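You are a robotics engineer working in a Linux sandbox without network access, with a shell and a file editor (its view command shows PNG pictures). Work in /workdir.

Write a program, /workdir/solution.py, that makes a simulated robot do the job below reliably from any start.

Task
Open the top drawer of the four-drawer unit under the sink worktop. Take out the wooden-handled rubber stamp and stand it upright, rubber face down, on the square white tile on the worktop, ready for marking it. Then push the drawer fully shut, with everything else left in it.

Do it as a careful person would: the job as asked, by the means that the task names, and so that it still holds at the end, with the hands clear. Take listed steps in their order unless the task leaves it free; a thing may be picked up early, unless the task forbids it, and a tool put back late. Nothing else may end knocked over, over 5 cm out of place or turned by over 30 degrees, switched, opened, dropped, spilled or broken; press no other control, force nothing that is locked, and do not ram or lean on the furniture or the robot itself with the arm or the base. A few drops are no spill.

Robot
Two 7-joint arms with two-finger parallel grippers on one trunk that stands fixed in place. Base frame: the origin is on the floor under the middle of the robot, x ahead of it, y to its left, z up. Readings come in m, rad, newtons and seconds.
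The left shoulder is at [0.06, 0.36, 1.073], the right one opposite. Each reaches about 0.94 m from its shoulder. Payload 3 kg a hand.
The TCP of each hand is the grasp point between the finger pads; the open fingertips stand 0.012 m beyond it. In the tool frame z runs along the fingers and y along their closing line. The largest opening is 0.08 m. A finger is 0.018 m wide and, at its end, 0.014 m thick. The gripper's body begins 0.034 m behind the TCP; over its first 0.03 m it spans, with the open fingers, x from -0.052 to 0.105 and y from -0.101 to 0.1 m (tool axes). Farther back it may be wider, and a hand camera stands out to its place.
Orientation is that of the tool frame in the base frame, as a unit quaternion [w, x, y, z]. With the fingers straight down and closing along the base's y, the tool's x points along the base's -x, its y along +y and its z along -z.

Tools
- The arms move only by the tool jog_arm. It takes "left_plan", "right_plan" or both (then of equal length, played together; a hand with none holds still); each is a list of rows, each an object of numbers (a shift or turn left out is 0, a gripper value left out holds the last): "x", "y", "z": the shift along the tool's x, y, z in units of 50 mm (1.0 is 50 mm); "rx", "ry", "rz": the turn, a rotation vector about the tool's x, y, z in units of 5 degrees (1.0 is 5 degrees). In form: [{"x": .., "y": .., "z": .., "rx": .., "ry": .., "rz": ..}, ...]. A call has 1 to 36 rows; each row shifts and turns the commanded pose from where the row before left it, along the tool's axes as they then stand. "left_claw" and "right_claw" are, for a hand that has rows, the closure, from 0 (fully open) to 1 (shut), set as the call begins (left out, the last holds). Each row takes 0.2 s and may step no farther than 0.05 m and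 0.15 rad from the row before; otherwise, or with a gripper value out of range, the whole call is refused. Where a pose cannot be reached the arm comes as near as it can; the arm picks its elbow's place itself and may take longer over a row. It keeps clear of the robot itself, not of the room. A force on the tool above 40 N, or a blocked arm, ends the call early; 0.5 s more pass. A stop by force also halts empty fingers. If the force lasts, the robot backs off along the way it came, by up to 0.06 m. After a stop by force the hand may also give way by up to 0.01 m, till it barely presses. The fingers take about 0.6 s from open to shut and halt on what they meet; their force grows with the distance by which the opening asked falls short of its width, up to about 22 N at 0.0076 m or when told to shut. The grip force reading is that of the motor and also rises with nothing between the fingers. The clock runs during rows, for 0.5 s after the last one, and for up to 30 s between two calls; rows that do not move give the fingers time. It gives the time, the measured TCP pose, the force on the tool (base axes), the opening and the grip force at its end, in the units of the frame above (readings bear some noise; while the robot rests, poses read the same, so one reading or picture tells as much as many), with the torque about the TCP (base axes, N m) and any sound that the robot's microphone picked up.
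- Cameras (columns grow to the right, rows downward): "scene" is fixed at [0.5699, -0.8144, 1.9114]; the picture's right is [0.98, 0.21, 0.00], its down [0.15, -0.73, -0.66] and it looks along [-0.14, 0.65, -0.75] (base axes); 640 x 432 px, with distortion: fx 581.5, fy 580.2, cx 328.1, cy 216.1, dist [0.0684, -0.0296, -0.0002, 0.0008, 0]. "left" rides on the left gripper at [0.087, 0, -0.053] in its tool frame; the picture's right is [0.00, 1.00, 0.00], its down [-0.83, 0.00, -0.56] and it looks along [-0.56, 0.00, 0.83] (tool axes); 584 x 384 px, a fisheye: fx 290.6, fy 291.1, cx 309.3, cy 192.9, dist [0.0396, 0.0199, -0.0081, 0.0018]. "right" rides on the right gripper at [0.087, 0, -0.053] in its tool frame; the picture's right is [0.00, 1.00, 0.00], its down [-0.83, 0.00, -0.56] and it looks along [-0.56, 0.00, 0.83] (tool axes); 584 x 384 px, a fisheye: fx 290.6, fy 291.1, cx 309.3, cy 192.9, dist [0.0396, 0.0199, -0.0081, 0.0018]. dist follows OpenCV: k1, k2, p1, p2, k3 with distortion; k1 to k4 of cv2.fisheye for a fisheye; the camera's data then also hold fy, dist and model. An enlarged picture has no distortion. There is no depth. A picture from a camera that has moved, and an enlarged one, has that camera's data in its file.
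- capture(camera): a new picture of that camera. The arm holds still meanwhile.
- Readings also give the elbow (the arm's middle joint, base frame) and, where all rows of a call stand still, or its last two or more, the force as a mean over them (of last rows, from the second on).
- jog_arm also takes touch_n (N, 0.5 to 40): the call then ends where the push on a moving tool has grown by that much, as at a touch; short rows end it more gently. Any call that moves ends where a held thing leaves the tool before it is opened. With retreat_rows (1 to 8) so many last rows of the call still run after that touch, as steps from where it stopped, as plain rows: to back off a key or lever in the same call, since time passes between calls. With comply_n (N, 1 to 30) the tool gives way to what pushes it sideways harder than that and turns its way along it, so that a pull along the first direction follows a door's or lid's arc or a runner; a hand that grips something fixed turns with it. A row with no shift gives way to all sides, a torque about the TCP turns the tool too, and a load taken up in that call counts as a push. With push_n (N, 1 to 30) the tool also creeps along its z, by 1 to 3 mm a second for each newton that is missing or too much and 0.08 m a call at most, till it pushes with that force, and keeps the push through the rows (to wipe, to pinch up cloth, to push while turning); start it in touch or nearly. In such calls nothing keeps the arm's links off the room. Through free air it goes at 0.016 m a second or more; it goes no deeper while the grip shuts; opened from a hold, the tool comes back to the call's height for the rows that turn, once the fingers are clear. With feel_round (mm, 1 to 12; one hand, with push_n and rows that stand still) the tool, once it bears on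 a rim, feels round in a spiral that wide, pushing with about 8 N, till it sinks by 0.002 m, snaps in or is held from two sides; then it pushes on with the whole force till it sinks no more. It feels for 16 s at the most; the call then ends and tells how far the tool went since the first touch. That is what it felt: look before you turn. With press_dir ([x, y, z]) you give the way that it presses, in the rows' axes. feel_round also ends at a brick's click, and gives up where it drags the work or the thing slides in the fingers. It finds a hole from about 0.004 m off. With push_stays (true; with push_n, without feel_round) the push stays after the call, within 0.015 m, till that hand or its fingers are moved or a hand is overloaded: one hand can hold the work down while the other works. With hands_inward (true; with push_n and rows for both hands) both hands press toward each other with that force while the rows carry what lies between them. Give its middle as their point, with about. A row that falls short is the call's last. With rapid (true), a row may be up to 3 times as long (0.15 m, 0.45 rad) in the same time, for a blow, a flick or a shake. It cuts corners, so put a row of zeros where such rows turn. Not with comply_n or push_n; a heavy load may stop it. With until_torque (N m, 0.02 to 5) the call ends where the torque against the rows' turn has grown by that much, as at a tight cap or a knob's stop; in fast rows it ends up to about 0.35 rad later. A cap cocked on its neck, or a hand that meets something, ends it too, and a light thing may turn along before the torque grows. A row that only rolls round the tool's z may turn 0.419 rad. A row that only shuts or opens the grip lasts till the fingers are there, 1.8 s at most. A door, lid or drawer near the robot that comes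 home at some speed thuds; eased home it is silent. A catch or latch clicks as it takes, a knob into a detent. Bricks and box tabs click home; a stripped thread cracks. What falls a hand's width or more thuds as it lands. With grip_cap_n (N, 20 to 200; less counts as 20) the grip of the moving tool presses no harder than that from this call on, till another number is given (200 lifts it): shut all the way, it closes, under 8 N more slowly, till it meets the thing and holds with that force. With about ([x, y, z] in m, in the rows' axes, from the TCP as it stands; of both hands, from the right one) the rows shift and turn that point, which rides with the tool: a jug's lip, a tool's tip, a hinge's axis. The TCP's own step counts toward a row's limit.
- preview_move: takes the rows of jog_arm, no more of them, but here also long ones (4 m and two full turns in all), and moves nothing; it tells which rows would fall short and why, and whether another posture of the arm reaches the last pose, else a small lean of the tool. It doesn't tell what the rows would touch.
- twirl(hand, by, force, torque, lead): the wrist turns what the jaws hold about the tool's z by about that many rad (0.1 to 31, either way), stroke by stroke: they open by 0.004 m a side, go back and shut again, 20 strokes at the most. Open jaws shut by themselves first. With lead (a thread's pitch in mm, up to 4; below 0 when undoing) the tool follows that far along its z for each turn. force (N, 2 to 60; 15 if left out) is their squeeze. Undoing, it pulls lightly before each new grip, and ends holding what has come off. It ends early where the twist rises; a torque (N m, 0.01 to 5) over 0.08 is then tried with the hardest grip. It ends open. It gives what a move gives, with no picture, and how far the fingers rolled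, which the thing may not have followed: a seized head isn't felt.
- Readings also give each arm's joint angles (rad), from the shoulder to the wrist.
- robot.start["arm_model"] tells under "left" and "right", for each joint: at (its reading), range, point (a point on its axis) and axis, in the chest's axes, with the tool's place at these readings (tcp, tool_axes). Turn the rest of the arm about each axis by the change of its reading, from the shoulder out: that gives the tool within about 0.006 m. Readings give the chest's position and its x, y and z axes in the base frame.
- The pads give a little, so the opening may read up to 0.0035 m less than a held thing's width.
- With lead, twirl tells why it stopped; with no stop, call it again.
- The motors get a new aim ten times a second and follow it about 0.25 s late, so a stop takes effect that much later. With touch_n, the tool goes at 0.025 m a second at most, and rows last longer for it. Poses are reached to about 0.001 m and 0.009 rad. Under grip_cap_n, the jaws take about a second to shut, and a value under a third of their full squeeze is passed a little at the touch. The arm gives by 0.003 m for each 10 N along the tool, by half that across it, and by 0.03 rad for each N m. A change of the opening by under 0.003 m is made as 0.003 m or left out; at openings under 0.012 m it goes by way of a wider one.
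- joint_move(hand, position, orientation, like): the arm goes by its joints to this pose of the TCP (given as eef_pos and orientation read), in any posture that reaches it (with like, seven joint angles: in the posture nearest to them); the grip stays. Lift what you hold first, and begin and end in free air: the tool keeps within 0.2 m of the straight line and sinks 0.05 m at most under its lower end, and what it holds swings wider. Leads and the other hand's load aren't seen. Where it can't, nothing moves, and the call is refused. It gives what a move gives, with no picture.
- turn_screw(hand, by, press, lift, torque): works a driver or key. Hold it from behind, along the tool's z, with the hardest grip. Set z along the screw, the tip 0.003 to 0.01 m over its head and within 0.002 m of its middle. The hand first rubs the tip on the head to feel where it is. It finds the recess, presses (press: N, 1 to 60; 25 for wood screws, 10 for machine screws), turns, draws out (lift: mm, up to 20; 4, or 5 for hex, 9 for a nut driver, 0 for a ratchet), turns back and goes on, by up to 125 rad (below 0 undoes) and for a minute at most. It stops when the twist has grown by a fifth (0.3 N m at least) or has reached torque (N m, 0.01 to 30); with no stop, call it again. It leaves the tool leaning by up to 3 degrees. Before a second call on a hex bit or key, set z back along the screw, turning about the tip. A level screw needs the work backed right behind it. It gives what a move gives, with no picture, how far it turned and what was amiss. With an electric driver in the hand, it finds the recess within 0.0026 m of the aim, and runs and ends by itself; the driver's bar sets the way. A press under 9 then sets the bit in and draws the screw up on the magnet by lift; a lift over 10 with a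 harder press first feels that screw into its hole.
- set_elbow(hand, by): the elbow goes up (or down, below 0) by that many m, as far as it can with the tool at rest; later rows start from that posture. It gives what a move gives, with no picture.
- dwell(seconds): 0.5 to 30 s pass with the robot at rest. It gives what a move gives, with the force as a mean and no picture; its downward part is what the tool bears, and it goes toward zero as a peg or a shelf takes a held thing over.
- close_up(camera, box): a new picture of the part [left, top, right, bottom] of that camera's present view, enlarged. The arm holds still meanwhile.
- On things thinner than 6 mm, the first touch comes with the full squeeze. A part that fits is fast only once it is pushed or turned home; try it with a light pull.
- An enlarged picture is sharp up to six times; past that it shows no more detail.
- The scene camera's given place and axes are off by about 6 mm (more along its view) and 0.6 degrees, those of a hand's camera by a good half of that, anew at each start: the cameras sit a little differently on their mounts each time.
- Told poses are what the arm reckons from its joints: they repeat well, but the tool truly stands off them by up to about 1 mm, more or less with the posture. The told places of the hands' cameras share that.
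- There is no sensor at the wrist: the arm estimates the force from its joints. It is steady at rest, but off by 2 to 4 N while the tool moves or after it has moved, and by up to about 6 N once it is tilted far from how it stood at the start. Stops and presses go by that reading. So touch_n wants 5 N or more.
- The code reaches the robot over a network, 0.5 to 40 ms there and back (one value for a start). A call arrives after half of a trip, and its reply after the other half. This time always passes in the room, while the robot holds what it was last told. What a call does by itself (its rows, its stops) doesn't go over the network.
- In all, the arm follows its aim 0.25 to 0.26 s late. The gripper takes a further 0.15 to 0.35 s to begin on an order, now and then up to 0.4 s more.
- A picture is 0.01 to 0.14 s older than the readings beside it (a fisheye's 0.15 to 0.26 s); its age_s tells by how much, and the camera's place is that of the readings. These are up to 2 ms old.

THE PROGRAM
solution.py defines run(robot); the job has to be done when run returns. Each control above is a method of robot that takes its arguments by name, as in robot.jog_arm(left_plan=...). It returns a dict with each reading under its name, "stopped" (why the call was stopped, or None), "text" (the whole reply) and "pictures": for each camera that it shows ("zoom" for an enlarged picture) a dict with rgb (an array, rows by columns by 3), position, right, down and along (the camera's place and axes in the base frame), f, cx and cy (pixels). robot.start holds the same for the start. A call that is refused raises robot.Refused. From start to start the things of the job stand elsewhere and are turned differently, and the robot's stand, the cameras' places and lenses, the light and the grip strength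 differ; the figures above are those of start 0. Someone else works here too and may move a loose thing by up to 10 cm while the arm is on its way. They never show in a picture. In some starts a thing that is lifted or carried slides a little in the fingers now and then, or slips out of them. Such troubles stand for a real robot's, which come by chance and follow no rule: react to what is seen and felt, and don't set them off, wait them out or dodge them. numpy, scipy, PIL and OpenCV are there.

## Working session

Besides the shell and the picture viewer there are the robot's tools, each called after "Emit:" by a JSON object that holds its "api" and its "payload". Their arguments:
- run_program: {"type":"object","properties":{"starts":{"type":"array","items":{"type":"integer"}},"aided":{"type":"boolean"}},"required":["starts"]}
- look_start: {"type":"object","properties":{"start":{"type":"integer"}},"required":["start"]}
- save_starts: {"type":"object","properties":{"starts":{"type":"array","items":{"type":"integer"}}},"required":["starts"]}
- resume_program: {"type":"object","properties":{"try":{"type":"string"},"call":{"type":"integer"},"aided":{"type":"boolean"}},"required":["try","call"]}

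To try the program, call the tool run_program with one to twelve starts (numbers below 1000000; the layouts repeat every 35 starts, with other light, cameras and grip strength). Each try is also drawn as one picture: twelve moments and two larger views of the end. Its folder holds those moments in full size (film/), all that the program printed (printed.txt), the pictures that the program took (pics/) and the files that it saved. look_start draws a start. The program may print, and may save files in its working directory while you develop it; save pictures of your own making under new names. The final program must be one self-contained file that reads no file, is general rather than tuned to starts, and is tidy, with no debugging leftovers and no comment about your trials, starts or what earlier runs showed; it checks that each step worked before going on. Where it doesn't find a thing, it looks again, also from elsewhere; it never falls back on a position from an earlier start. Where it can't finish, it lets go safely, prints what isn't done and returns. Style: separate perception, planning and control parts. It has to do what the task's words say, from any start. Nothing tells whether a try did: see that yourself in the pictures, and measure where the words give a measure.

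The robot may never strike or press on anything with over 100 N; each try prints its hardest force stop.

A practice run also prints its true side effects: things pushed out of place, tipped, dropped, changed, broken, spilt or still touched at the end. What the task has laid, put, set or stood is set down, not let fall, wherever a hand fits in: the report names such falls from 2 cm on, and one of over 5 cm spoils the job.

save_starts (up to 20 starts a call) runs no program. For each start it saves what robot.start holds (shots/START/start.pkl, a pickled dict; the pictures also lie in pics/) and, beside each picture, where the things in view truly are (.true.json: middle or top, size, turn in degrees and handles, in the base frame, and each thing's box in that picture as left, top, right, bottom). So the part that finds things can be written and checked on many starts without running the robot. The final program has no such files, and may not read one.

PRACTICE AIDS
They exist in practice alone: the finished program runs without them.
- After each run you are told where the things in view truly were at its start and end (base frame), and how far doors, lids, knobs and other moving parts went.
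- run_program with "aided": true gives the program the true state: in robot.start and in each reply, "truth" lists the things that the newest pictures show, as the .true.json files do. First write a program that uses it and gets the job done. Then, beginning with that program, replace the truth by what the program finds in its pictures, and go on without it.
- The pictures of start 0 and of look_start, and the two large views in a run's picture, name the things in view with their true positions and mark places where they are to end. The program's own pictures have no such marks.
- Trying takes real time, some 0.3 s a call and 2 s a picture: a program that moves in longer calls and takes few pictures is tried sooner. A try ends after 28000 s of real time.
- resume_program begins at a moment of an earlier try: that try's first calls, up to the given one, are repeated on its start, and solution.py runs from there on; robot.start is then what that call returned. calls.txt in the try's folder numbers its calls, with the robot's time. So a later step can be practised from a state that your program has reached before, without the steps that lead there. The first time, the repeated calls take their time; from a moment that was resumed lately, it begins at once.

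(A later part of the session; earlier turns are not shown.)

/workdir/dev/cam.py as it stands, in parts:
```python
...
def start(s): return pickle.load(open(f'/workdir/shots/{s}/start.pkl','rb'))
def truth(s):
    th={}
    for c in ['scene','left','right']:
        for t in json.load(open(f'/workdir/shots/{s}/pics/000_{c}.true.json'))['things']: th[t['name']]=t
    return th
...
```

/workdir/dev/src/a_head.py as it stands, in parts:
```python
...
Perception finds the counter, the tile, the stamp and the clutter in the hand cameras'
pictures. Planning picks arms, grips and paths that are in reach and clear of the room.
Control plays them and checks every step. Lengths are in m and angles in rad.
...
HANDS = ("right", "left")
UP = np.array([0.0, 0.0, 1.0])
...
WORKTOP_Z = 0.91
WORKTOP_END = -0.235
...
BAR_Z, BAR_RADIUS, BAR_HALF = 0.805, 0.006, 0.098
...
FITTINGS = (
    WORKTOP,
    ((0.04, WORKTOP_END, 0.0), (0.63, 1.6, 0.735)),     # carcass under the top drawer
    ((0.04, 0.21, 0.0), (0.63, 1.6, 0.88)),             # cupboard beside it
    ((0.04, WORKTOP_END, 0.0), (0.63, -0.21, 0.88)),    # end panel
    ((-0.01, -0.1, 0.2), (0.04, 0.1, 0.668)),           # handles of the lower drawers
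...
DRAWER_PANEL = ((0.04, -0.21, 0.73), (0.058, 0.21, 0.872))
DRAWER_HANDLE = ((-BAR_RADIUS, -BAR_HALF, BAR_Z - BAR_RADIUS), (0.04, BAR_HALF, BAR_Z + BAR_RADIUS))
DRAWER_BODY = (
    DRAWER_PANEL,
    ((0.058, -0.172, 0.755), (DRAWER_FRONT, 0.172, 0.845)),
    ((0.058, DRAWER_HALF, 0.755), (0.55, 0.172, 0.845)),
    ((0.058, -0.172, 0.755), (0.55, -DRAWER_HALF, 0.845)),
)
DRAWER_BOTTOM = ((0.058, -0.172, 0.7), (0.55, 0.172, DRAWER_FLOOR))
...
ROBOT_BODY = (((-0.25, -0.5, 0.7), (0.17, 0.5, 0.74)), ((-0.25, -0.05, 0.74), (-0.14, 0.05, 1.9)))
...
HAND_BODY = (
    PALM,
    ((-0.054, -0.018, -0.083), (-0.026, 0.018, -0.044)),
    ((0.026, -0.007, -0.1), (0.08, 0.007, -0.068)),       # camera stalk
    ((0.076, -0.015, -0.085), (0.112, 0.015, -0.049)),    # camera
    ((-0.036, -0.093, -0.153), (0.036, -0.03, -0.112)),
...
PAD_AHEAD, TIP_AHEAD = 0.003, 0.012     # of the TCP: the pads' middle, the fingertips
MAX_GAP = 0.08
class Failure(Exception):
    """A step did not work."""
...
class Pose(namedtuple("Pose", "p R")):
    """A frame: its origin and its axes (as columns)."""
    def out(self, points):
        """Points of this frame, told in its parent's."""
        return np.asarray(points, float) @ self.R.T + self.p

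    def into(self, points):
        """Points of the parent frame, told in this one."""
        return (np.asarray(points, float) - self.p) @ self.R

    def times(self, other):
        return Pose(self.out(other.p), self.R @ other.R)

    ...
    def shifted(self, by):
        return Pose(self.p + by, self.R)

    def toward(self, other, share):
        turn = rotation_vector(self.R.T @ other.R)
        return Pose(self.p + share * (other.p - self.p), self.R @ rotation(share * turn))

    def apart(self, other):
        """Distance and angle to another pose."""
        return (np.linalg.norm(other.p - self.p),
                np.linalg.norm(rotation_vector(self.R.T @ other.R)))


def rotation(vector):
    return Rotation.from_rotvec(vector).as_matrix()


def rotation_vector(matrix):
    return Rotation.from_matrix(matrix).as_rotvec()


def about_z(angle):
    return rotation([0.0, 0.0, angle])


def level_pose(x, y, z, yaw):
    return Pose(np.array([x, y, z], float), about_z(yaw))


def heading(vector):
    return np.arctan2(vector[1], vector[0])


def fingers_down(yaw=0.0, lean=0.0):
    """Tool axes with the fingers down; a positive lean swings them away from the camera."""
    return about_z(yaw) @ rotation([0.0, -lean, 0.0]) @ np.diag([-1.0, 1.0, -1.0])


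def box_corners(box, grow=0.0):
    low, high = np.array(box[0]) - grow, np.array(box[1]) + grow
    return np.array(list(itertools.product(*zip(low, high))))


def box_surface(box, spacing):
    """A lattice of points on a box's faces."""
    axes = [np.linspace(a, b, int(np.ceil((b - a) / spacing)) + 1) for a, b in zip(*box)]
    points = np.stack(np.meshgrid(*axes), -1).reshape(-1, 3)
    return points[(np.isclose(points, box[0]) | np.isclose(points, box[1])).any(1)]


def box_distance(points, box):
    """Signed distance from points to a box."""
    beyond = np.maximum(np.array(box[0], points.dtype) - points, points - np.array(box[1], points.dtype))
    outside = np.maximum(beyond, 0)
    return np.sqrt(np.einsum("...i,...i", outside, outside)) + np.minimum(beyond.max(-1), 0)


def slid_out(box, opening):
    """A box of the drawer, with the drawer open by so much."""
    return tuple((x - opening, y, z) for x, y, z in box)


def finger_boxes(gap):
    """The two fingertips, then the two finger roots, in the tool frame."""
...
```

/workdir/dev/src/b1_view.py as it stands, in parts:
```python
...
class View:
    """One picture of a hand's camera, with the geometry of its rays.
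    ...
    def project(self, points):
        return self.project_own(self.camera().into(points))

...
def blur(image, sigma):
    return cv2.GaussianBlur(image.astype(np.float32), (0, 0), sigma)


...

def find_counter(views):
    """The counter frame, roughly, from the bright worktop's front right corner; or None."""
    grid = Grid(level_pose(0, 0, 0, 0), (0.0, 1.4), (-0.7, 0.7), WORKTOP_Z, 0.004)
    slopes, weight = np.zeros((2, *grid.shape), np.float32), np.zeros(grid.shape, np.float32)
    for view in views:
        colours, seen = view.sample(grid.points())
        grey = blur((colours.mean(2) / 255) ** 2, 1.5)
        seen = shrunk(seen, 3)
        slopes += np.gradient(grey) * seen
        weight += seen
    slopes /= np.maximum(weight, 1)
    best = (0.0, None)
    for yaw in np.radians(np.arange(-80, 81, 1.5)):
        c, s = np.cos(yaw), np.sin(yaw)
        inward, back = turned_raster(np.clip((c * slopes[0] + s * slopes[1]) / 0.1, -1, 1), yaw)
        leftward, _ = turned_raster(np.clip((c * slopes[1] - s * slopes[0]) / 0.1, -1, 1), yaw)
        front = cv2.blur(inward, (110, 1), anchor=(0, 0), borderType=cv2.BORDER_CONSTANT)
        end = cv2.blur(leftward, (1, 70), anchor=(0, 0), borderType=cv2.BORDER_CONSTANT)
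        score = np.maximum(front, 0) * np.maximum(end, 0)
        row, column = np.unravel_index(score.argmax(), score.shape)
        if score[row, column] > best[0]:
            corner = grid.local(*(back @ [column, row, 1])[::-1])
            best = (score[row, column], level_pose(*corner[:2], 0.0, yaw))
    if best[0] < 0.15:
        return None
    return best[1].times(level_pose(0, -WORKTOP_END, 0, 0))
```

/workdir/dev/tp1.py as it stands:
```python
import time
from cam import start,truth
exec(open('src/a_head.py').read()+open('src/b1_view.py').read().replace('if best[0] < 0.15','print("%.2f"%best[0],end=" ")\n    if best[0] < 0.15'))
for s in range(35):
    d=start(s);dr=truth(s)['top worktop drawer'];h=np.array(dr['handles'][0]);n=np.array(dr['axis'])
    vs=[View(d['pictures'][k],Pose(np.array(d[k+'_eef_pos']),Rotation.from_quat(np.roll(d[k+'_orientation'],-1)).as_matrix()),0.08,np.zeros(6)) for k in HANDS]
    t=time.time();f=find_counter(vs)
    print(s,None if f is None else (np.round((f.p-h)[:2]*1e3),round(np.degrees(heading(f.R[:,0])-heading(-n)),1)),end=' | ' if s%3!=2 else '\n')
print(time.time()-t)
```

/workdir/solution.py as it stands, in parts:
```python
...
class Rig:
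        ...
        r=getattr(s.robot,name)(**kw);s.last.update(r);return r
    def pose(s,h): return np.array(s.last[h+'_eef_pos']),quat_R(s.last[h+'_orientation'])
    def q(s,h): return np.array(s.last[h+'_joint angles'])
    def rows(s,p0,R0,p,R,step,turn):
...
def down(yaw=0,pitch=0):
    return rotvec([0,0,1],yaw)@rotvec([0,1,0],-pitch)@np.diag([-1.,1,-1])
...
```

```bash
cd /workdir/dev; python3 - <<'E'
s=open('src/b1_view.py').read()
old=s[s.index("        front = cv2.blur(inward"):s.index("        row, column = np.unravel_index(score.argmax(), score.shape)\n        if score[row, column] > best[0]:\n            corner")]
new='''        score = edge_from(inward, 110, 40) * edge_from(leftward.T, 70, 40).T
'''
s=s.replace(old,new)
s=s.replace('''def find_counter(views):''','''def edge_from(slope, length, before):
    """How well an edge begins at each cell and runs on along the row for so many cells."""
    ahead = cv2.blur(slope, (length, 1), anchor=(0, 0), borderType=cv2.BORDER_CONSTANT)
    behind = cv2.blur(slope, (before, 1), anchor=(before - 1, 0), borderType=cv2.BORDER_CONSTANT)
    return np.maximum(ahead - np.maximum(behind, 0), 0)


def find_counter(views):''').replace("np.arange(-80, 81, 1.5)","np.arange(-75, 76, 1.5)")
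open('src/b1_view.py','w').write(s)
E
sed -i 's/round(np.degrees(heading(f.R\[:,0\])-heading(-n)),1)/float(&)/' tp1.py; python3 tp1.py
```

```text
0.60 0 (array([-13., 342.]), -90.0) | 0.86 1 (array([ 4., -5.]), 0.0) | 0.95 2 (array([-4., -4.]), 0.0)
0.89 3 (array([-4.,  5.]), 0.0) | 0.86 4 (array([ -2., -12.]), 1.5) | 0.51 5 (array([1., 6.]), -0.0)
0.82 6 (array([ 6., -6.]), 0.0) | 0.94 7 (array([-4.,  5.]), -1.5) | 0.94 8 (array([-4.,  0.]), 0.0)
0.55 9 (array([-6.,  6.]), -1.5) | 0.96 10 (array([-6.,  2.]), 0.0) | 0.86 11 (array([-6.,  4.]), -1.5)
0.63 12 (array([-16., 345.]), -90.0) | 0.69 13 (array([-4., -1.]), 0.0) | 0.94 14 (array([-8.,  4.]), 0.0)
0.45 15 (array([-22., 340.]), -88.5) | 0.87 16 (array([ -6., -11.]), 0.0) | 0.74 17 (array([-6.,  2.]), 0.0)
0.90 18 (array([-6.,  1.]), 0.0) | 0.96 19 (array([-6., -3.]), 0.0) | 0.87 20 (array([-12.,   4.]), 0.0)
0.95 21 (array([-4., -4.]), 0.0) | 0.77 22 (array([-0., -1.]), -1.5) | 0.90 23 (array([-4., -4.]), 0.0)
0.96 24 (array([-6., -2.]), 0.0) | 0.90 25 (array([-8.,  1.]), -1.5) | 0.94 26 (array([-6., -2.]), 0.0)
0.51 27 (array([-6.,  2.]), 0.0) | 0.93 28 (array([-5.,  3.]), -1.5) | 0.90 29 (array([-6.,  0.]), -3.0)
0.97 30 (array([-8., -4.]), 0.0) | 0.95 31 (array([-8., -4.]), 0.0) | 0.34 32 (array([ -6., -11.]), 0.0)
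0.42 33 (array([-16., 340.]), -87.0) | 0.92 34 (array([-12.,   0.]), 0.0) | 0.5023801326751709
```

```bash
cd /workdir/dev/src; cat > c1_arm.py <<'E'
# ======================================================================================
# Planning
# ======================================================================================

class Arm:
    """Kinematics of one arm, for many postures (rows of seven angles) at once."""

    REST = np.array([0.15, -0.3, 0.1, 2.1, 0.0, 1.3, 0.25])     # elbow up, fingers down
    BALL_RADII = np.array([0.075, 0.075, 0.085, 0.07, 0.07, 0.065, 0.05, 0.05, 0.048, 0.048, 0.048])

    def __init__(self, start, hand):
        model = start["arm_model"][hand]
        chest = Pose(np.array(start["chest position"], float), np.array(start["chest axes"], float).T)
        self.at = np.array(model["at"], float)
        self.low, self.high = np.array(model["range"], float).T
        self.pivots = chest.out(model["point"])
        axes = np.array(model["axis"], float) @ chest.R.T
        self.axes = axes / np.linalg.norm(axes, axis=1, keepdims=True)
        u, _, vt = np.linalg.svd(np.array(model["tool_axes"], float).T)
        self.tool = chest.times(Pose(np.array(model["tcp"], float), u @ vt))
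        self.shoulder = self.pivots[1]

    def forward(self, q):
        """TCP positions, tool axes, and each joint's pivot and axis."""
        turn, shift = np.tile(np.eye(3), (len(q), 1, 1)), np.zeros((len(q), 3))
        pivots, axes = [], []
        for joint in range(7):
            pivots.append(turn @ self.pivots[joint] + shift)
            axes.append(turn @ self.axes[joint])
            turn = turn @ rotation(np.outer(q[:, joint] - self.at[joint], self.axes[joint]))
            shift = pivots[-1] - turn @ self.pivots[joint]
        return turn @ self.tool.p + shift, turn @ self.tool.R, np.stack(pivots, 1), np.stack(axes, 1)

    def solve(self, poses, q, rounds=12, ease=0.0):
        """Postures near q for these poses, and which of them arrive.

        With ease, the spare freedom is used to get the joints away from their ends.
        """
        p, R = np.array([pose.p for pose in poses]), np.array([pose.R for pose in poses])
        q = np.array(np.broadcast_to(q, (len(p), 7)), float)
        middle, half = (self.low + self.high) / 2, (self.high - self.low) / 2
        for done in range(rounds + 1):
            tcp, tool, pivots, axes = self.forward(q)
            error = np.hstack([p - tcp, 0.3 * rotation_vector(R @ tool.transpose(0, 2, 1))])
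            if done == rounds:
                break
            columns = np.concatenate([np.cross(axes, tcp[:, None] - pivots), 0.3 * axes], 2)
            jacobian = columns.transpose(0, 2, 1)
            inverse = columns @ np.linalg.inv(jacobian @ columns + 2e-4 * np.eye(6))
            step = (inverse @ error[..., None])[..., 0]
            if ease and done < rounds - 8:
                wish = -ease * ((q - middle) / half) ** 5 / half
                wish[:, 2] -= 0.1 * q[:, 2]
                step += wish - (inverse @ jacobian @ wish[..., None])[..., 0]
            step *= np.minimum(1, 0.4 / np.maximum(np.abs(step).max(1, keepdims=True), 1e-9))
            q = np.clip(q + step, self.low, self.high)
        return q, np.linalg.norm(error, axis=1) < 0.001

    def settle(self, poses, seeds=()):
        """The freest elbow-up posture found for each pose, and its freedom (below 0: none)."""
        best, most = np.tile(self.REST, (len(poses), 1)), np.full(len(poses), -1.0)
        rolled = [self.REST + roll * np.eye(7)[6] for roll in (1.0, -2.4)]
        for seed in (*seeds, *rolled):
            q, arrived = self.solve(poses, seed, rounds=40, ease=1.0)
            freedom = np.where(arrived & (np.abs(q[:, 2]) < 1.3), self.freedom(q), -1.0)
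            better = freedom > most + 0.02
            best[better], most[better] = q[better], freedom[better]
        return best, most

    def freedom(self, q):
        """Angle left to the nearest joint end, or to the elbow's full stretch."""
        return np.minimum(np.minimum(q - self.low, self.high - q).min(1), q[:, 3] - 0.47)

    def balls(self, q):
        """Centres of balls (of BALL_RADII) that cover the links, from shoulder to flange."""
        tcp, tool, pivots, axes = self.forward(q)
        shoulder, upper, elbow, wrist = (pivots[:, joint] for joint in (1, 2, 3, 4))
        forearm = axes[:, 4] * np.sign(np.sum(axes[:, 4] * (elbow - wrist), 1, keepdims=True))
        return np.stack([(shoulder + upper) / 2, 0.15 * shoulder + 0.85 * upper, elbow,
                         wrist + 0.26 * forearm, wrist + 0.14 * forearm, wrist,
                         wrist + 0.06 * axes[:, 5], wrist - 0.06 * axes[:, 5],
                         *(tcp - back * tool[:, :, 2] for back in (0.245, 0.19, 0.14))], 1)

    def pedestal(self):
        """Centres of balls (of radius 0.08) that cover the arm's fixed foot and shoulder."""
        return self.shoulder - np.outer([0.0, 0.09, 0.18, 0.27], UP)


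class Room:
    """The counter with its drawer and clutter, as obstacles."""

    UNSURVEYED = (((0.0, WORKTOP_END, 0.9), (0.63, 1.6, 1.02)), ((0.35, WORKTOP_END, 0.9), (0.63, 1.6, 1.15)))

    def __init__(self, counter):
        self.counter = counter
        self.opening = 0.0
        self.clutter = None

    def distance(self, points, handle=True):
        """Distance from points of the base frame to the nearest obstacle."""
        local = self.counter.into(points).astype(np.float32)
        drawer = (*DRAWER_BODY, DRAWER_BOTTOM, *([DRAWER_HANDLE] if handle else []))
        boxes = [*FITTINGS, *(slid_out(box, self.opening) for box in drawer)]
        if self.clutter is None:
            return np.min([box_distance(local, box) for box in (*boxes, *self.UNSURVEYED)], 0)
        return np.minimum(np.min([box_distance(local, box) for box in boxes], 0), self.clutter.distance(local))

    def opened(self, opening):
        room = Room(self.counter)
        room.opening, room.clutter = opening, self.clutter
        return room


Target = namedtuple("Target", "pose q")     # a tool pose with the posture to hold it in


class Planner:
    """Chooses tool poses, postures and paths. It reads the robot's state and moves nothing."""

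    def __init__(self, start, state):
        self.arms = {hand: Arm(start, hand) for hand in HANDS}
        self.state = state
        self.room = None
        self.body = np.vstack([box_surface(box, 0.016) for box in HAND_BODY])

    # ---- clearances ----

    def hand_points(self, poses, gap):
        local = np.vstack([self.body, *(box_surface(box, 0.015) for box in finger_boxes(gap))])
        return np.array([pose.out(local) for pose in poses])

    def hand_clearance(self, poses, gap, room=None, handle=True):
        return (room or self.room).distance(self.hand_points(poses, gap), handle).min(1)

    def arm_clearance(self, hand, poses, q, room=None):
        """Clearance of the links from the room, and of links and hand from the robot itself."""
        arm, radii = self.arms[hand], Arm.BALL_RADII
        other = other_hand(hand)
        balls = arm.balls(q)
        corners = np.vstack([box_corners(box) for box in (*HAND_BODY, *finger_boxes(MAX_GAP))])
        points = np.concatenate([balls, [pose.out(corners) for pose in poses]], 1)
        sizes = np.r_[radii, np.zeros(len(corners))]
        least = np.min([(box_distance(points, box) - sizes).min(1) for box in ROBOT_BODY], 0)
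        theirs = np.vstack([self.arms[other].balls(self.state.joints(other)[None])[0],
                            self.arms[other].pedestal(),
                            self.state.tool(other).out([[0.0, 0.0, -0.06]])])
        gaps = np.linalg.norm(points[:, :, None] - theirs, axis=3) - np.r_[radii, [0.08] * 4, 0.12]
        least = np.minimum(least, (gaps.min(2) - sizes).min(1))
        own = np.linalg.norm(points[:, 5:, None] - arm.pedestal(), axis=3).min(2) - 0.08 - sizes[5:]
        least = np.minimum(least, own.min(1))
        room = room or self.room
        return np.minimum(least, (room.distance(balls) - radii).min(1)) if room else least

    def clearance(self, hand, poses, q, gap=MAX_GAP):
        least = self.arm_clearance(hand, poses, q)
        return np.minimum(least, self.hand_clearance(poses, gap)) if self.room else least

    # ---- moves through free air ----

    def target(self, hand, pose, seeds=()):
        q, freedom = self.arms[hand].settle([pose], seeds)
        return Target(pose, q[0]) if freedom[0] > 0.05 else None

    def home(self, hand, outward=0.0, lean=0.0):
        """A pose high in front of the arm's own shoulder, swung outward by that angle."""
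        shoulder = self.arms[hand].shoulder
        yaw = outward * np.sign(shoulder[1])
        position = shoulder + about_z(yaw) @ [0.33, 0.0, 0.22]
        return self.target(hand, Pose(position, fingers_down(yaw, lean)))

    def sweep_clearance(self, hand, first, last):
        """Least clearance while the joints go evenly from one posture to another."""
        q = np.linspace(first, last, 16)[1:]
        tcp, tool, _, _ = self.arms[hand].forward(q)
        return self.clearance(hand, list(map(Pose, tcp, tool)), q, self.state.gap(hand)).min()

    def route(self, hand, goal):
        """Targets that take the arm by its joints to the goal, clear of everything; or None."""
        here = Target(self.state.tool(hand), self.state.joints(hand))
        needed = min(0.025, self.clearance(hand, [here.pose], here.q[None], self.state.gap(hand))[0] - 0.002)

        def above(target, by):
            q, arrived = self.arms[hand].solve([target.pose.shifted(by)], target.q, rounds=20)
            return Target(target.pose.shifted(by), q[0]) if arrived[0] else None

        lift = 0.12 * UP - 0.03 * heading_vector(self.room.counter if self.room else level_pose(0, 0, 0, 0))
        leave, arrive, home = above(here, lift), above(goal, lift), self.home(hand)
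        for stops in ([], [leave], [arrive], [leave, arrive], [home], [leave, home], [home, arrive],
                      [leave, home, arrive]):
            chain = [here, *stops, goal]
            if all(stop is not None for stop in stops) and all(
                    self.sweep_clearance(hand, a.q, b.q) > needed for a, b in zip(chain, chain[1:])):
                return chain[1:]
        return None

    def looks(self, hand, point, distance, azimuth, zenith, roll=0.0):
        """Targets that aim the hand's camera at a point, the nearest to the wished view first.

        The camera looks along the azimuth and leans by zenith from straight down.
        """
        wishes, poses = [], []
        for farther, aside, flatter, rolled in itertools.product(
                (0.0, 0.06, 0.13, 0.22), (0.0, 0.3, -0.3, 0.6, -0.6), (0.0, 0.2, -0.2, 0.4, 0.6), (0.0, 0.35, -0.35)):
            axes = (about_z(azimuth + aside) @ rotation([0.0, -zenith - flatter, 0.0])
                    @ np.array([[0.0, 1.0, 0.0], [1.0, 0.0, 0.0], [0.0, 0.0, -1.0]]) @ about_z(roll + rolled))
            camera = Pose(point - (distance + farther) * axes[:, 2], axes)
            poses.append(camera.times(self.state.camera_on_tool[hand].inverse()))
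            wishes.append(5 * farther + abs(aside) + 1.5 * abs(flatter) + 1.2 * abs(rolled))
        q, freedom = self.arms[hand].settle(poses)
        cost = np.array(wishes) + 2 * np.maximum(0.35 - freedom, 0)
        for i in np.argsort(cost):
            if freedom[i] > 0.15 and self.clearance(hand, [poses[i]], q[[i]])[0] > 0.04:
                yield Target(poses[i], q[i])

    def bearing(self, hand, point):
        """The azimuth of a point as seen from the arm's shoulder."""
        return heading(point - self.arms[hand].shoulder)

E
python3 - <<'E'
s=open('a_head.py').read()
s=s.replace('''def fingers_down(''','''def other_hand(hand):
    return HANDS[1 - HANDS.index(hand)]


def fingers_down(''')
open('a_head.py','w').write(s)
s=open('c1_arm.py').read()
s=s.replace("lift = 0.12 * UP - 0.03 * heading_vector(self.room.counter if self.room else level_pose(0, 0, 0, 0))","lift = np.array([-0.03, 0.0, 0.12])")
open('c1_arm.py','w').write(s)
E
cat > c2_drawer.py <<'E'
    # ---- the drawer ----

    def handle_pose(self, hold, opening):
        """The tool pose that holds the handle with the drawer open by so much.

        The worktop's edge allows only a level hand on the shut drawer. Farther out the hand
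        may roll up about the bar, which keeps it off the robot's platform.
        """
        pitch = np.interp(opening, (0.04, 0.16), (0.08, hold.pitch))
        level = np.array([[0.0, 0.0, 1.0], [hold.side, 0.0, 0.0], [0.0, hold.side, 0.0]])
        axes = rotation([0.0, pitch, 0.0]) @ about_z(hold.yaw) @ level
        grip = np.array([-opening, hold.along, BAR_Z])
        return self.room.counter.times(Pose(grip - PAD_AHEAD * axes[:, 2], axes))

    def handle_approach(self, hold, opening):
        """The poses from free air down to the handle."""
        grip = self.handle_pose(hold, opening)
        back = grip.shifted(-np.interp(opening, (0.0, 0.1), (0.065, 0.035)) * grip.R[:, 2])
        return [back.shifted(0.2 * UP), back.shifted(0.1 * UP), back, grip]

    def widest_opening(self):
        """How far the drawer can come out without nearing the robot's platform."""
        corners = np.vstack([box_corners(DRAWER_PANEL), box_corners(DRAWER_HANDLE)])
        spare = self.room.counter.out(corners)[:, 0].min() - ROBOT_BODY[0][1][0] - 0.04
        return min(spare / self.room.counter.R[0, 0], 0.42)

    def handle_holds(self, hand, first, last):
        """(cost, hold, entry target) for the ways this arm can slide the drawer so, the best first."""
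        arm = self.arms[hand]
        holds = [Hold(hand, *choice) for choice in itertools.product(
            (1, -1), (0.0, 0.25, -0.25, 0.5, -0.5), (0.0, 0.04, -0.04), (0.08, 0.78))]
        seeds = [[1.0, 0.7, -0.1, 2.0, -2.0, 1.2, roll] for roll in (1.3, -1.7)]
        entries = [self.handle_approach(hold, first) for hold in holds]
        exits = [self.handle_approach(hold, last) for hold in holds]
        stages = [(first, [entry[i] for entry in entries]) for i in (0, 1, 2)]
        stages += [(opening, [self.handle_pose(hold, opening) for hold in holds])
                   for opening in np.linspace(first, last, 9)]
        stages += [(last, [leave[i] for leave in exits]) for i in (2, 1, 0)]
        q, freedom = arm.settle(stages[3][1], seeds)
        for _, poses in stages[2::-1]:
            q, _ = arm.solve(poses, q)
        entry_q, hand_room, arm_room = q, np.inf, np.inf
        for opening, poses in stages:
            room = self.room.opened(opening)
            q, arrived = arm.solve(poses, q)
            freedom = np.minimum(freedom, np.where(arrived, arm.freedom(q), -1.0))
            hand_room = np.minimum(hand_room, self.hand_clearance(poses, HANDLE_GAP, room, handle=False))
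            arm_room = np.minimum(arm_room, self.arm_clearance(hand, poses, q, room))
        cost = (2 * np.maximum(0.5 - freedom, 0) + 60 * np.maximum(0.016 - hand_room, 0)
                + 20 * np.maximum(0.05 - arm_room, 0)
                + [0.4 * abs(hold.yaw) + 2 * abs(hold.along) + 0.2 * hold.pitch for hold in holds])
        sound = (freedom > 0.12) & (hand_room > 0.006) & (arm_room > 0.012)
        return [(cost[i], holds[i], Target(entries[i][0], entry_q[i])) for i in np.argsort(cost) if sound[i]]

E
python3 - <<'E'
s=open('c1_arm.py').read()
s=s.replace('''Target = namedtuple("Target", "pose q")     # a tool pose with the posture to hold it in
''','''# A tool pose with the posture to hold it in.
Target = namedtuple("Target", "pose q")
# A way to hold the handle: which finger is on top, the hand's yaw, its place along the
# bar, and its pitch once the drawer is well out.
Hold = namedtuple("Hold", "hand side yaw along pitch")

HANDLE_GAP = 0.042
''')
open('c1_arm.py','w').write(s)
E
cat > d1_driver.py <<'E'

# ======================================================================================
# Control
# ======================================================================================

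class Driver:
    """The robot's calls, and its latest readings."""

    def __init__(self, robot):
        self.robot = robot
        self.readings = dict(robot.start)
        self.mounts = {hand: np.zeros(6) for hand in HANDS}
        self.camera_on_tool = {
            hand: self.tool(hand).inverse().times(self.view(hand, robot.start["pictures"][hand]).told)
            for hand in HANDS}

    def call(self, name, **arguments):
        try:
            reply = getattr(self.robot, name)(**arguments)
        except self.robot.Refused as refusal:
            raise Failure(f"{name} was refused: {refusal}") from None
        self.readings.update(reply)
        return reply

    # ---- readings ----

    def tool(self, hand):
        turn = Rotation.from_quat(np.roll(self.readings[f"{hand}_orientation"], -1))
        return Pose(np.array(self.readings[f"{hand}_eef_pos"], float), turn.as_matrix())

    def joints(self, hand):
        return np.array(self.readings[f"{hand}_joint angles"], float)

    def gap(self, hand):
        return self.readings[f"{hand}_finger_gap"]

    def force(self, hand):
        return np.array(self.readings[f"{hand}_force"], float)

    # ---- pictures ----

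    def view(self, hand, picture):
        return View(picture, self.tool(hand), self.gap(hand), self.mounts[hand])

    def capture(self, hand):
        return self.view(hand, self.call("capture", camera=hand)["pictures"][hand])

    def close_up(self, hand, points):
        """An enlarged picture that takes in these points, as far as the camera sees them."""
        lens = self.view(hand, self.robot.start["pictures"][hand])
        lens.told = self.tool(hand).times(self.camera_on_tool[hand])
        pixels = np.clip(lens.project(points), 0, lens.size)
        half = np.clip(np.ptp(pixels, axis=0).max() / 2 + 6, 45, lens.size.min() / 2)
        middle = np.clip((pixels.min(0) + pixels.max(0)) / 2, half, lens.size - half)
        box = [int(value) for value in (*(middle - half), *(middle + half))]
        return self.view(hand, self.call("close_up", camera=hand, box=box)["pictures"]["zoom"])

    # ---- motion ----

    def rows(self, hand, path, speed):
        """Rows of jog_arm that lead through the poses of a path at about that speed."""
        rows, last = [], self.tool(hand)
        for goal in path:
            begin = last
            length, angle = begin.apart(goal)
            count = max(1, int(np.ceil(max(length / (0.2 * speed), angle / 0.11))))
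            for share in np.arange(1, count + 1) / count:
                pose = begin.toward(goal, share)
                step = last.inverse().times(pose)
                numbers = np.r_[step.p / 0.05, np.degrees(rotation_vector(step.R)) / 5]
                rows.append(dict(zip(("x", "y", "z", "rx", "ry", "rz"), map(float, numbers))))
                last = pose
        return rows

    def in_reach(self, hand, path):
        reply = self.call("preview_move", **{f"{hand}_plan": self.rows(hand, path, 0.25)[:36]})
        return "fall short" not in reply["text"]

    def jog(self, hand, path, speed=0.15, **options):
        """Lead the tool through the poses of a path. Tells why it stopped early, or None."""
        rows = self.rows(hand, path, speed)
        for first in range(0, len(rows), 36):
            stopped = self.call("jog_arm", **{f"{hand}_plan": rows[first:first + 36]}, **options)["stopped"]
            if stopped:
                return stopped
        return None

    def check_arrival(self, hand, pose, within):
        length, angle = self.tool(hand).apart(pose)
        if length > within or angle > 0.06:
            raise Failure(f"the {hand} hand ended {1000 * length:.0f} mm and {angle:.2f} rad off its goal")

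    def move(self, hand, path, speed=0.15, within=0.004, **options):
        """Like jog, but the tool has to arrive."""
        stopped = self.jog(hand, path, speed, **options)
        if stopped:
            raise Failure(f"the {hand} hand was stopped: {stopped}")
        self.check_arrival(hand, path[-1], within)

    def swing(self, hand, target):
        """Go to a target by the joints."""
        quaternion = np.roll(Rotation.from_matrix(target.pose.R).as_quat(), 1)
        reply = self.call("joint_move", hand=hand, position=target.pose.p.tolist(),
                          orientation=quaternion.tolist(), like=target.q.tolist())
        if reply["stopped"]:
            raise Failure(f"the {hand} hand was stopped: {reply['stopped']}")
        self.check_arrival(hand, target.pose, 0.01)

    def set_gap(self, hand, gap, **options):
        """Open or shut the fingers and wait for them. Tells the gap that they reach."""
        closure = float(np.clip(1 - gap / MAX_GAP, 0, 1))
        self.call("jog_arm", **{f"{hand}_plan": [{}] * 3, f"{hand}_claw": closure}, **options)
        return self.gap(hand)


E
cat > /tmp/job0.py <<'E'
def run(robot):
    np.set_printoptions(precision=3,suppress=True,linewidth=200)
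    d=Driver(robot);pl=Planner(robot.start,d);log={'start':[d.view(h,robot.start['pictures'][h]) for h in HANDS]}
    dr=[t for t in robot.start['truth'] if t['name']=='top worktop drawer'][0]
    counter=level_pose(*dr['handles'][0][:2],0,heading(-np.array(dr['axis'])))
    def go(h,t):
        r=pl.route(h,t)
        if r is None: raise Failure('no route')
        if len(r)>1: print('via',len(r))
        for x in r: d.swing(h,x)
        if np.abs(d.joints(h)-t.q).max()>0.15: print('posture off',d.joints(h),t.q)
    log['over']=[];log['survey']=[]
    for h in HANDS:
        d.swing(h,pl.home(h,-0.3,0.2));log['over'].append(d.capture(h))
    pl.room=Room(counter)
    mid=counter.out([0.18,0,WORKTOP_Z]);roi=counter.out([[x,y,WORKTOP_Z] for x in(-0.03,0.44) for y in (-0.26,0.25)])
    go('left',pl.home('left',0.8))
    for h in HANDS:
        b=pl.bearing(h,mid);az=(b+heading(counter.R[:,0]))/2
        for a,z,r in [(-0.4,0.6,-0.6),(0,0.65,0),(0.4,0.6,0.6)]:
            t=next(pl.looks(h,mid,0.42,az+a,z,r));go(h,t);log['survey'].append(d.close_up(h,roi))
        go(h,pl.home(h,0.8))
    L=min(0.31,pl.widest_opening())
    opts=sorted([o for h in HANDS for o in pl.handle_holds(h,0,L)],key=lambda o:o[0])
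    print(L,len(opts),opts[0][:2])
    _,hold,entry=opts[0];h=hold.hand
    def bar(L):
        p=counter.out([-L,0,BAR_Z]);go(h,next(pl.looks(h,p,0.36,heading(counter.R[:,0]),0.35 if L<0.1 else 0.1)))
        return d.close_up(h,counter.out([[-L+x,y,BAR_Z] for x in(-0.05,0.05) for y in(-0.18,0.18)]))
    log['bar0']=bar(0)
    go(h,entry);d.set_gap(h,HANDLE_GAP)
    ap=pl.handle_approach(hold,0);pull=[pl.handle_pose(hold,o) for o in np.linspace(0,L,16)[1:]];ex=pl.handle_approach(hold,L)[::-1]
    print(d.in_reach(h,ap[1:]+pull+ex[1:]),d.readings['text'])
    d.move(h,ap[1:3]);d.move(h,ap[3:],0.06)
    g0=d.set_gap(h,0);F=[]
    for k in range(0,15,5):
        d.move(h,pull[k:k+5],0.06,within=0.008);F.append(d.force(h))
    print(g0,d.gap(h),d.readings[h+'_grip_force'],*F,d.readings[h+'_wrist_torque'])
    d.set_gap(h,HANDLE_GAP);d.move(h,ex[1:2],0.06);d.move(h,ex[2:]);pl.room.opening=L
    log['bar1']=bar(L)
    d.set_gap(h,0.08)
    p=counter.out([-L+0.17,0,0.78]);go(h,next(pl.looks(h,p,0.36,pl.bearing(h,p),0.1)))
    log['drawer']=d.close_up(h,counter.out([[x,y,0.78] for x in(-L+0.07,0.02) for y in(-0.16,0.16)]))
    log['truth']=d.readings['truth'];log['hand']=h;log['L']=L
    import pickle
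    def pack(v):
        if isinstance(v,list): return [pack(x) for x in v]
        if isinstance(v,View): return dict(v.__dict__,told=tuple(v.told),tool=tuple(v.tool),hand=[k for k in HANDS if d.mounts[k] is v.mount][0])
        return v
    pickle.dump({k:pack(v) for k,v in log.items()},open('log.pkl','wb'))
E
cp /tmp/job0.py ../e5.py; cat a_head.py b1_view.py c1_arm.py c2_drawer.py d1_driver.py ../e5.py > /workdir/solution.py; cd ..; cat > tp2.py <<'E'
import time,sys
from cam import start,truth
exec(open('/workdir/solution.py').read())
class Fake:
    def __init__(s,st): s.start=dict(st,pictures=st['pictures'])
def setup(s):
    st=start(s);d=Driver(Fake(st));pl=Planner(st,d);dr=truth(s)['top worktop drawer']
    pl.room=Room(level_pose(*dr['handles'][0][:2],0,heading(-np.array(dr['axis']))))
    for h in HANDS: put(d,h,pl.home(h,0.8))
    return d,pl
def put(d,h,t):
    d.readings[h+'_eef_pos']=t.pose.p;d.readings[h+'_orientation']=np.roll(Rotation.from_matrix(t.pose.R).as_quat(),1);d.readings[h+'_joint angles']=t.q
if __name__=='__main__':
  np.set_printoptions(precision=2,suppress=True,linewidth=200)
  for s in [0,1,3,5,6,7,9,12,15,16,25,33]:
    d,pl=setup(s);t=time.time();L=min(0.31,pl.widest_opening())
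    opts=sorted([o for h in HANDS for o in pl.handle_holds(h,0,L)],key=lambda o:o[0])
    print(s,'%.2f'%L,len(opts),*( ('%.2f'%opts[0][0],tuple(opts[0][1]),opts[0][2].q) if opts else []),'%.1fs'%(time.time()-t))
E
python3 tp2.py
```

```text
0 0.31 22 0.58 ('left', 1, 0.0, 0.0, 0.78) [ 0.98  0.37 -0.02  2.08 -1.38  1.61  0.89] 1.5s
1 0.31 31 0.36 ('right', -1, 0.0, 0.0, 0.08) [ 1.09  0.6  -0.21  1.72 -1.91  0.97  0.86] 1.5s
3 0.31 3 1.51 ('left', -1, -0.25, 0.0, 0.78) [ 1.32  0.63 -0.28  1.68 -1.96  0.88 -2.23] 1.4s
5 0.31 21 0.58 ('right', 1, 0.0, 0.0, 0.78) [ 0.96  0.44 -0.01  1.98 -1.39  1.62 -2.29] 1.7s
6 0.31 28 1.40 ('right', 1, 0.0, 0.04, 0.78) [ 1.25  0.17 -0.19  2.37 -1.94  1.2  -2.12] 1.7s
7 0.31 24 1.21 ('left', 1, 0.0, 0.0, 0.78) [ 1.15  0.23 -0.05  2.28 -1.91  1.23  0.98] 1.7s
9 0.31 70 0.19 ('right', -1, 0.0, 0.0, 0.08) [ 0.94  0.61 -0.31  1.7  -2.11  0.79  0.99] 1.6s
12 0.31 29 0.58 ('left', 1, 0.0, 0.0, 0.78) [ 0.96  0.62 -0.04  1.69 -1.4   1.61  0.74] 1.8s
15 0.31 46 0.05 ('left', 1, 0.0, 0.0, 0.08) [ 0.89  0.48 -0.05  1.92 -1.45  1.54  0.82] 1.6s
16 0.31 14 0.58 ('left', 1, 0.0, 0.0, 0.78) [ 1.16  0.57 -0.17  1.77 -1.86  1.06  0.84] 1.9s
25 0.31 68 0.28 ('left', -1, 0.0, 0.0, 0.08) [ 1.08  0.55 -0.36  1.8  -2.04  0.85 -2.16] 1.7s
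33 0.31 41 0.12 ('left', 1, -0.25, 0.0, 0.08) [ 0.88  0.56 -0.09  1.78 -1.64  1.32  0.8 ] 1.7s
```

```bash
cd /workdir && ls dev src runs && wc -l src/* dev/*.py && cat src/a_head.py
```

```text
dev:
cam.py
camc.py
ctl.py
e1.py
e2.py
e3.py
e4.py
e5.py
kin.py
mont.py
src
t1.py
tp1.py
tp2.py

runs:
003_start4
004_start0
004_start1
004_start10
004_start11
004_start12
004_start2
004_start3
004_start5
004_start6
004_start7
004_start8
004_start9
005_start9
006_start9
007_start9ls: cannot access 'src': No such file or directory
```

```bash
cd /workdir && cat src/b1_view.py src/c1_arm.py
```

```text
cat: src/b1_view.py: No such file or directory
cat: src/c1_arm.py: No such file or directory
```

```bash
cd /workdir && cat src/c2_drawer.py src/d1_driver.py dev/e5.py dev/tp2.py
```

```text
def run(robot):
    np.set_printoptions(precision=3,suppress=True,linewidth=200)
    d=Driver(robot);pl=Planner(robot.start,d);log={'start':[d.view(h,robot.start['pictures'][h]) for h in HANDS]}
    dr=[t for t in robot.start['truth'] if t['name']=='top worktop drawer'][0]
    counter=level_pose(*dr['handles'][0][:2],0,heading(-np.array(dr['axis'])))
    def go(h,t):
        r=pl.route(h,t)
        if r is None: raise Failure('no route')
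        if len(r)>1: print('via',len(r))
        for x in r: d.swing(h,x)
        if np.abs(d.joints(h)-t.q).max()>0.15: print('posture off',d.joints(h),t.q)
    log['over']=[];log['survey']=[]
    for h in HANDS:
        d.swing(h,pl.home(h,-0.3,0.2));log['over'].append(d.capture(h))
    pl.room=Room(counter)
    mid=counter.out([0.18,0,WORKTOP_Z]);roi=counter.out([[x,y,WORKTOP_Z] for x in(-0.03,0.44) for y in (-0.26,0.25)])
    go('left',pl.home('left',0.8))
    for h in HANDS:
        b=pl.bearing(h,mid);az=(b+heading(counter.R[:,0]))/2
        for a,z,r in [(-0.4,0.6,-0.6),(0,0.65,0),(0.4,0.6,0.6)]:
            t=next(pl.looks(h,mid,0.42,az+a,z,r));go(h,t);log['survey'].append(d.close_up(h,roi))
        go(h,pl.home(h,0.8))
    L=min(0.31,pl.widest_opening())
    opts=sorted([o for h in HANDS for o in pl.handle_holds(h,0,L)],key=lambda o:o[0])
    print(L,len(opts),opts[0][:2])
    _,hold,entry=opts[0];h=hold.hand
    def bar(L):
        p=counter.out([-L,0,BAR_Z]);go(h,next(pl.looks(h,p,0.36,heading(counter.R[:,0]),0.35 if L<0.1 else 0.1)))
        return d.close_up(h,counter.out([[-L+x,y,BAR_Z] for x in(-0.05,0.05) for y in(-0.18,0.18)]))
    log['bar0']=bar(0)
    go(h,entry);d.set_gap(h,HANDLE_GAP)
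    ap=pl.handle_approach(hold,0);pull=[pl.handle_pose(hold,o) for o in np.linspace(0,L,16)[1:]];ex=pl.handle_approach(hold,L)[::-1]
    print(d.in_reach(h,ap[1:]+pull+ex[1:]),d.readings['text'])
    d.move(h,ap[1:3]);d.move(h,ap[3:],0.06)
    g0=d.set_gap(h,0);F=[]
    for k in range(0,15,5):
        d.move(h,pull[k:k+5],0.06,within=0.008);F.append(d.force(h))
    print(g0,d.gap(h),d.readings[h+'_grip_force'],*F,d.readings[h+'_wrist_torque'])
    d.set_gap(h,HANDLE_GAP);d.move(h,ex[1:2],0.06);d.move(h,ex[2:]);pl.room.opening=L
    log['bar1']=bar(L)
    d.set_gap(h,0.08)
    p=counter.out([-L+0.17,0,0.78]);go(h,next(pl.looks(h,p,0.36,pl.bearing(h,p),0.1)))
    log['drawer']=d.close_up(h,counter.out([[x,y,0.78] for x in(-L+0.07,0.02) for y in(-0.16,0.16)]))
    log['truth']=d.readings['truth'];log['hand']=h;log['L']=L
    import pickle
    def pack(v):
        if isinstance(v,list): return [pack(x) for x in v]
        if isinstance(v,View): return dict(v.__dict__,told=tuple(v.told),tool=tuple(v.tool),hand=[k for k in HANDS if d.mounts[k] is v.mount][0])
        return v
    pickle.dump({k:pack(v) for k,v in log.items()},open('log.pkl','wb'))
import time,sys
from cam import start,truth
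exec(open('/workdir/solution.py').read())
class Fake:
    def __init__(s,st): s.start=dict(st,pictures=st['pictures'])
def setup(s):
    st=start(s);d=Driver(Fake(st));pl=Planner(st,d);dr=truth(s)['top worktop drawer']
    pl.room=Room(level_pose(*dr['handles'][0][:2],0,heading(-np.array(dr['axis']))))
    for h in HANDS: put(d,h,pl.home(h,0.8))
    return d,pl
def put(d,h,t):
    d.readings[h+'_eef_pos']=t.pose.p;d.readings[h+'_orientation']=np.roll(Rotation.from_matrix(t.pose.R).as_quat(),1);d.readings[h+'_joint angles']=t.q
if __name__=='__main__':
  np.set_printoptions(precision=2,suppress=True,linewidth=200)
  for s in [0,1,3,5,6,7,9,12,15,16,25,33]:
    d,pl=setup(s);t=time.time();L=min(0.31,pl.widest_opening())
    opts=sorted([o for h in HANDS for o in pl.handle_holds(h,0,L)],key=lambda o:o[0])
    print(s,'%.2f'%L,len(opts),*( ('%.2f'%opts[0][0],tuple(opts[0][1]),opts[0][2].q) if opts else []),'%.1fs'%(time.time()-t))
cat: src/d1_driver.py: No such file or directory
```

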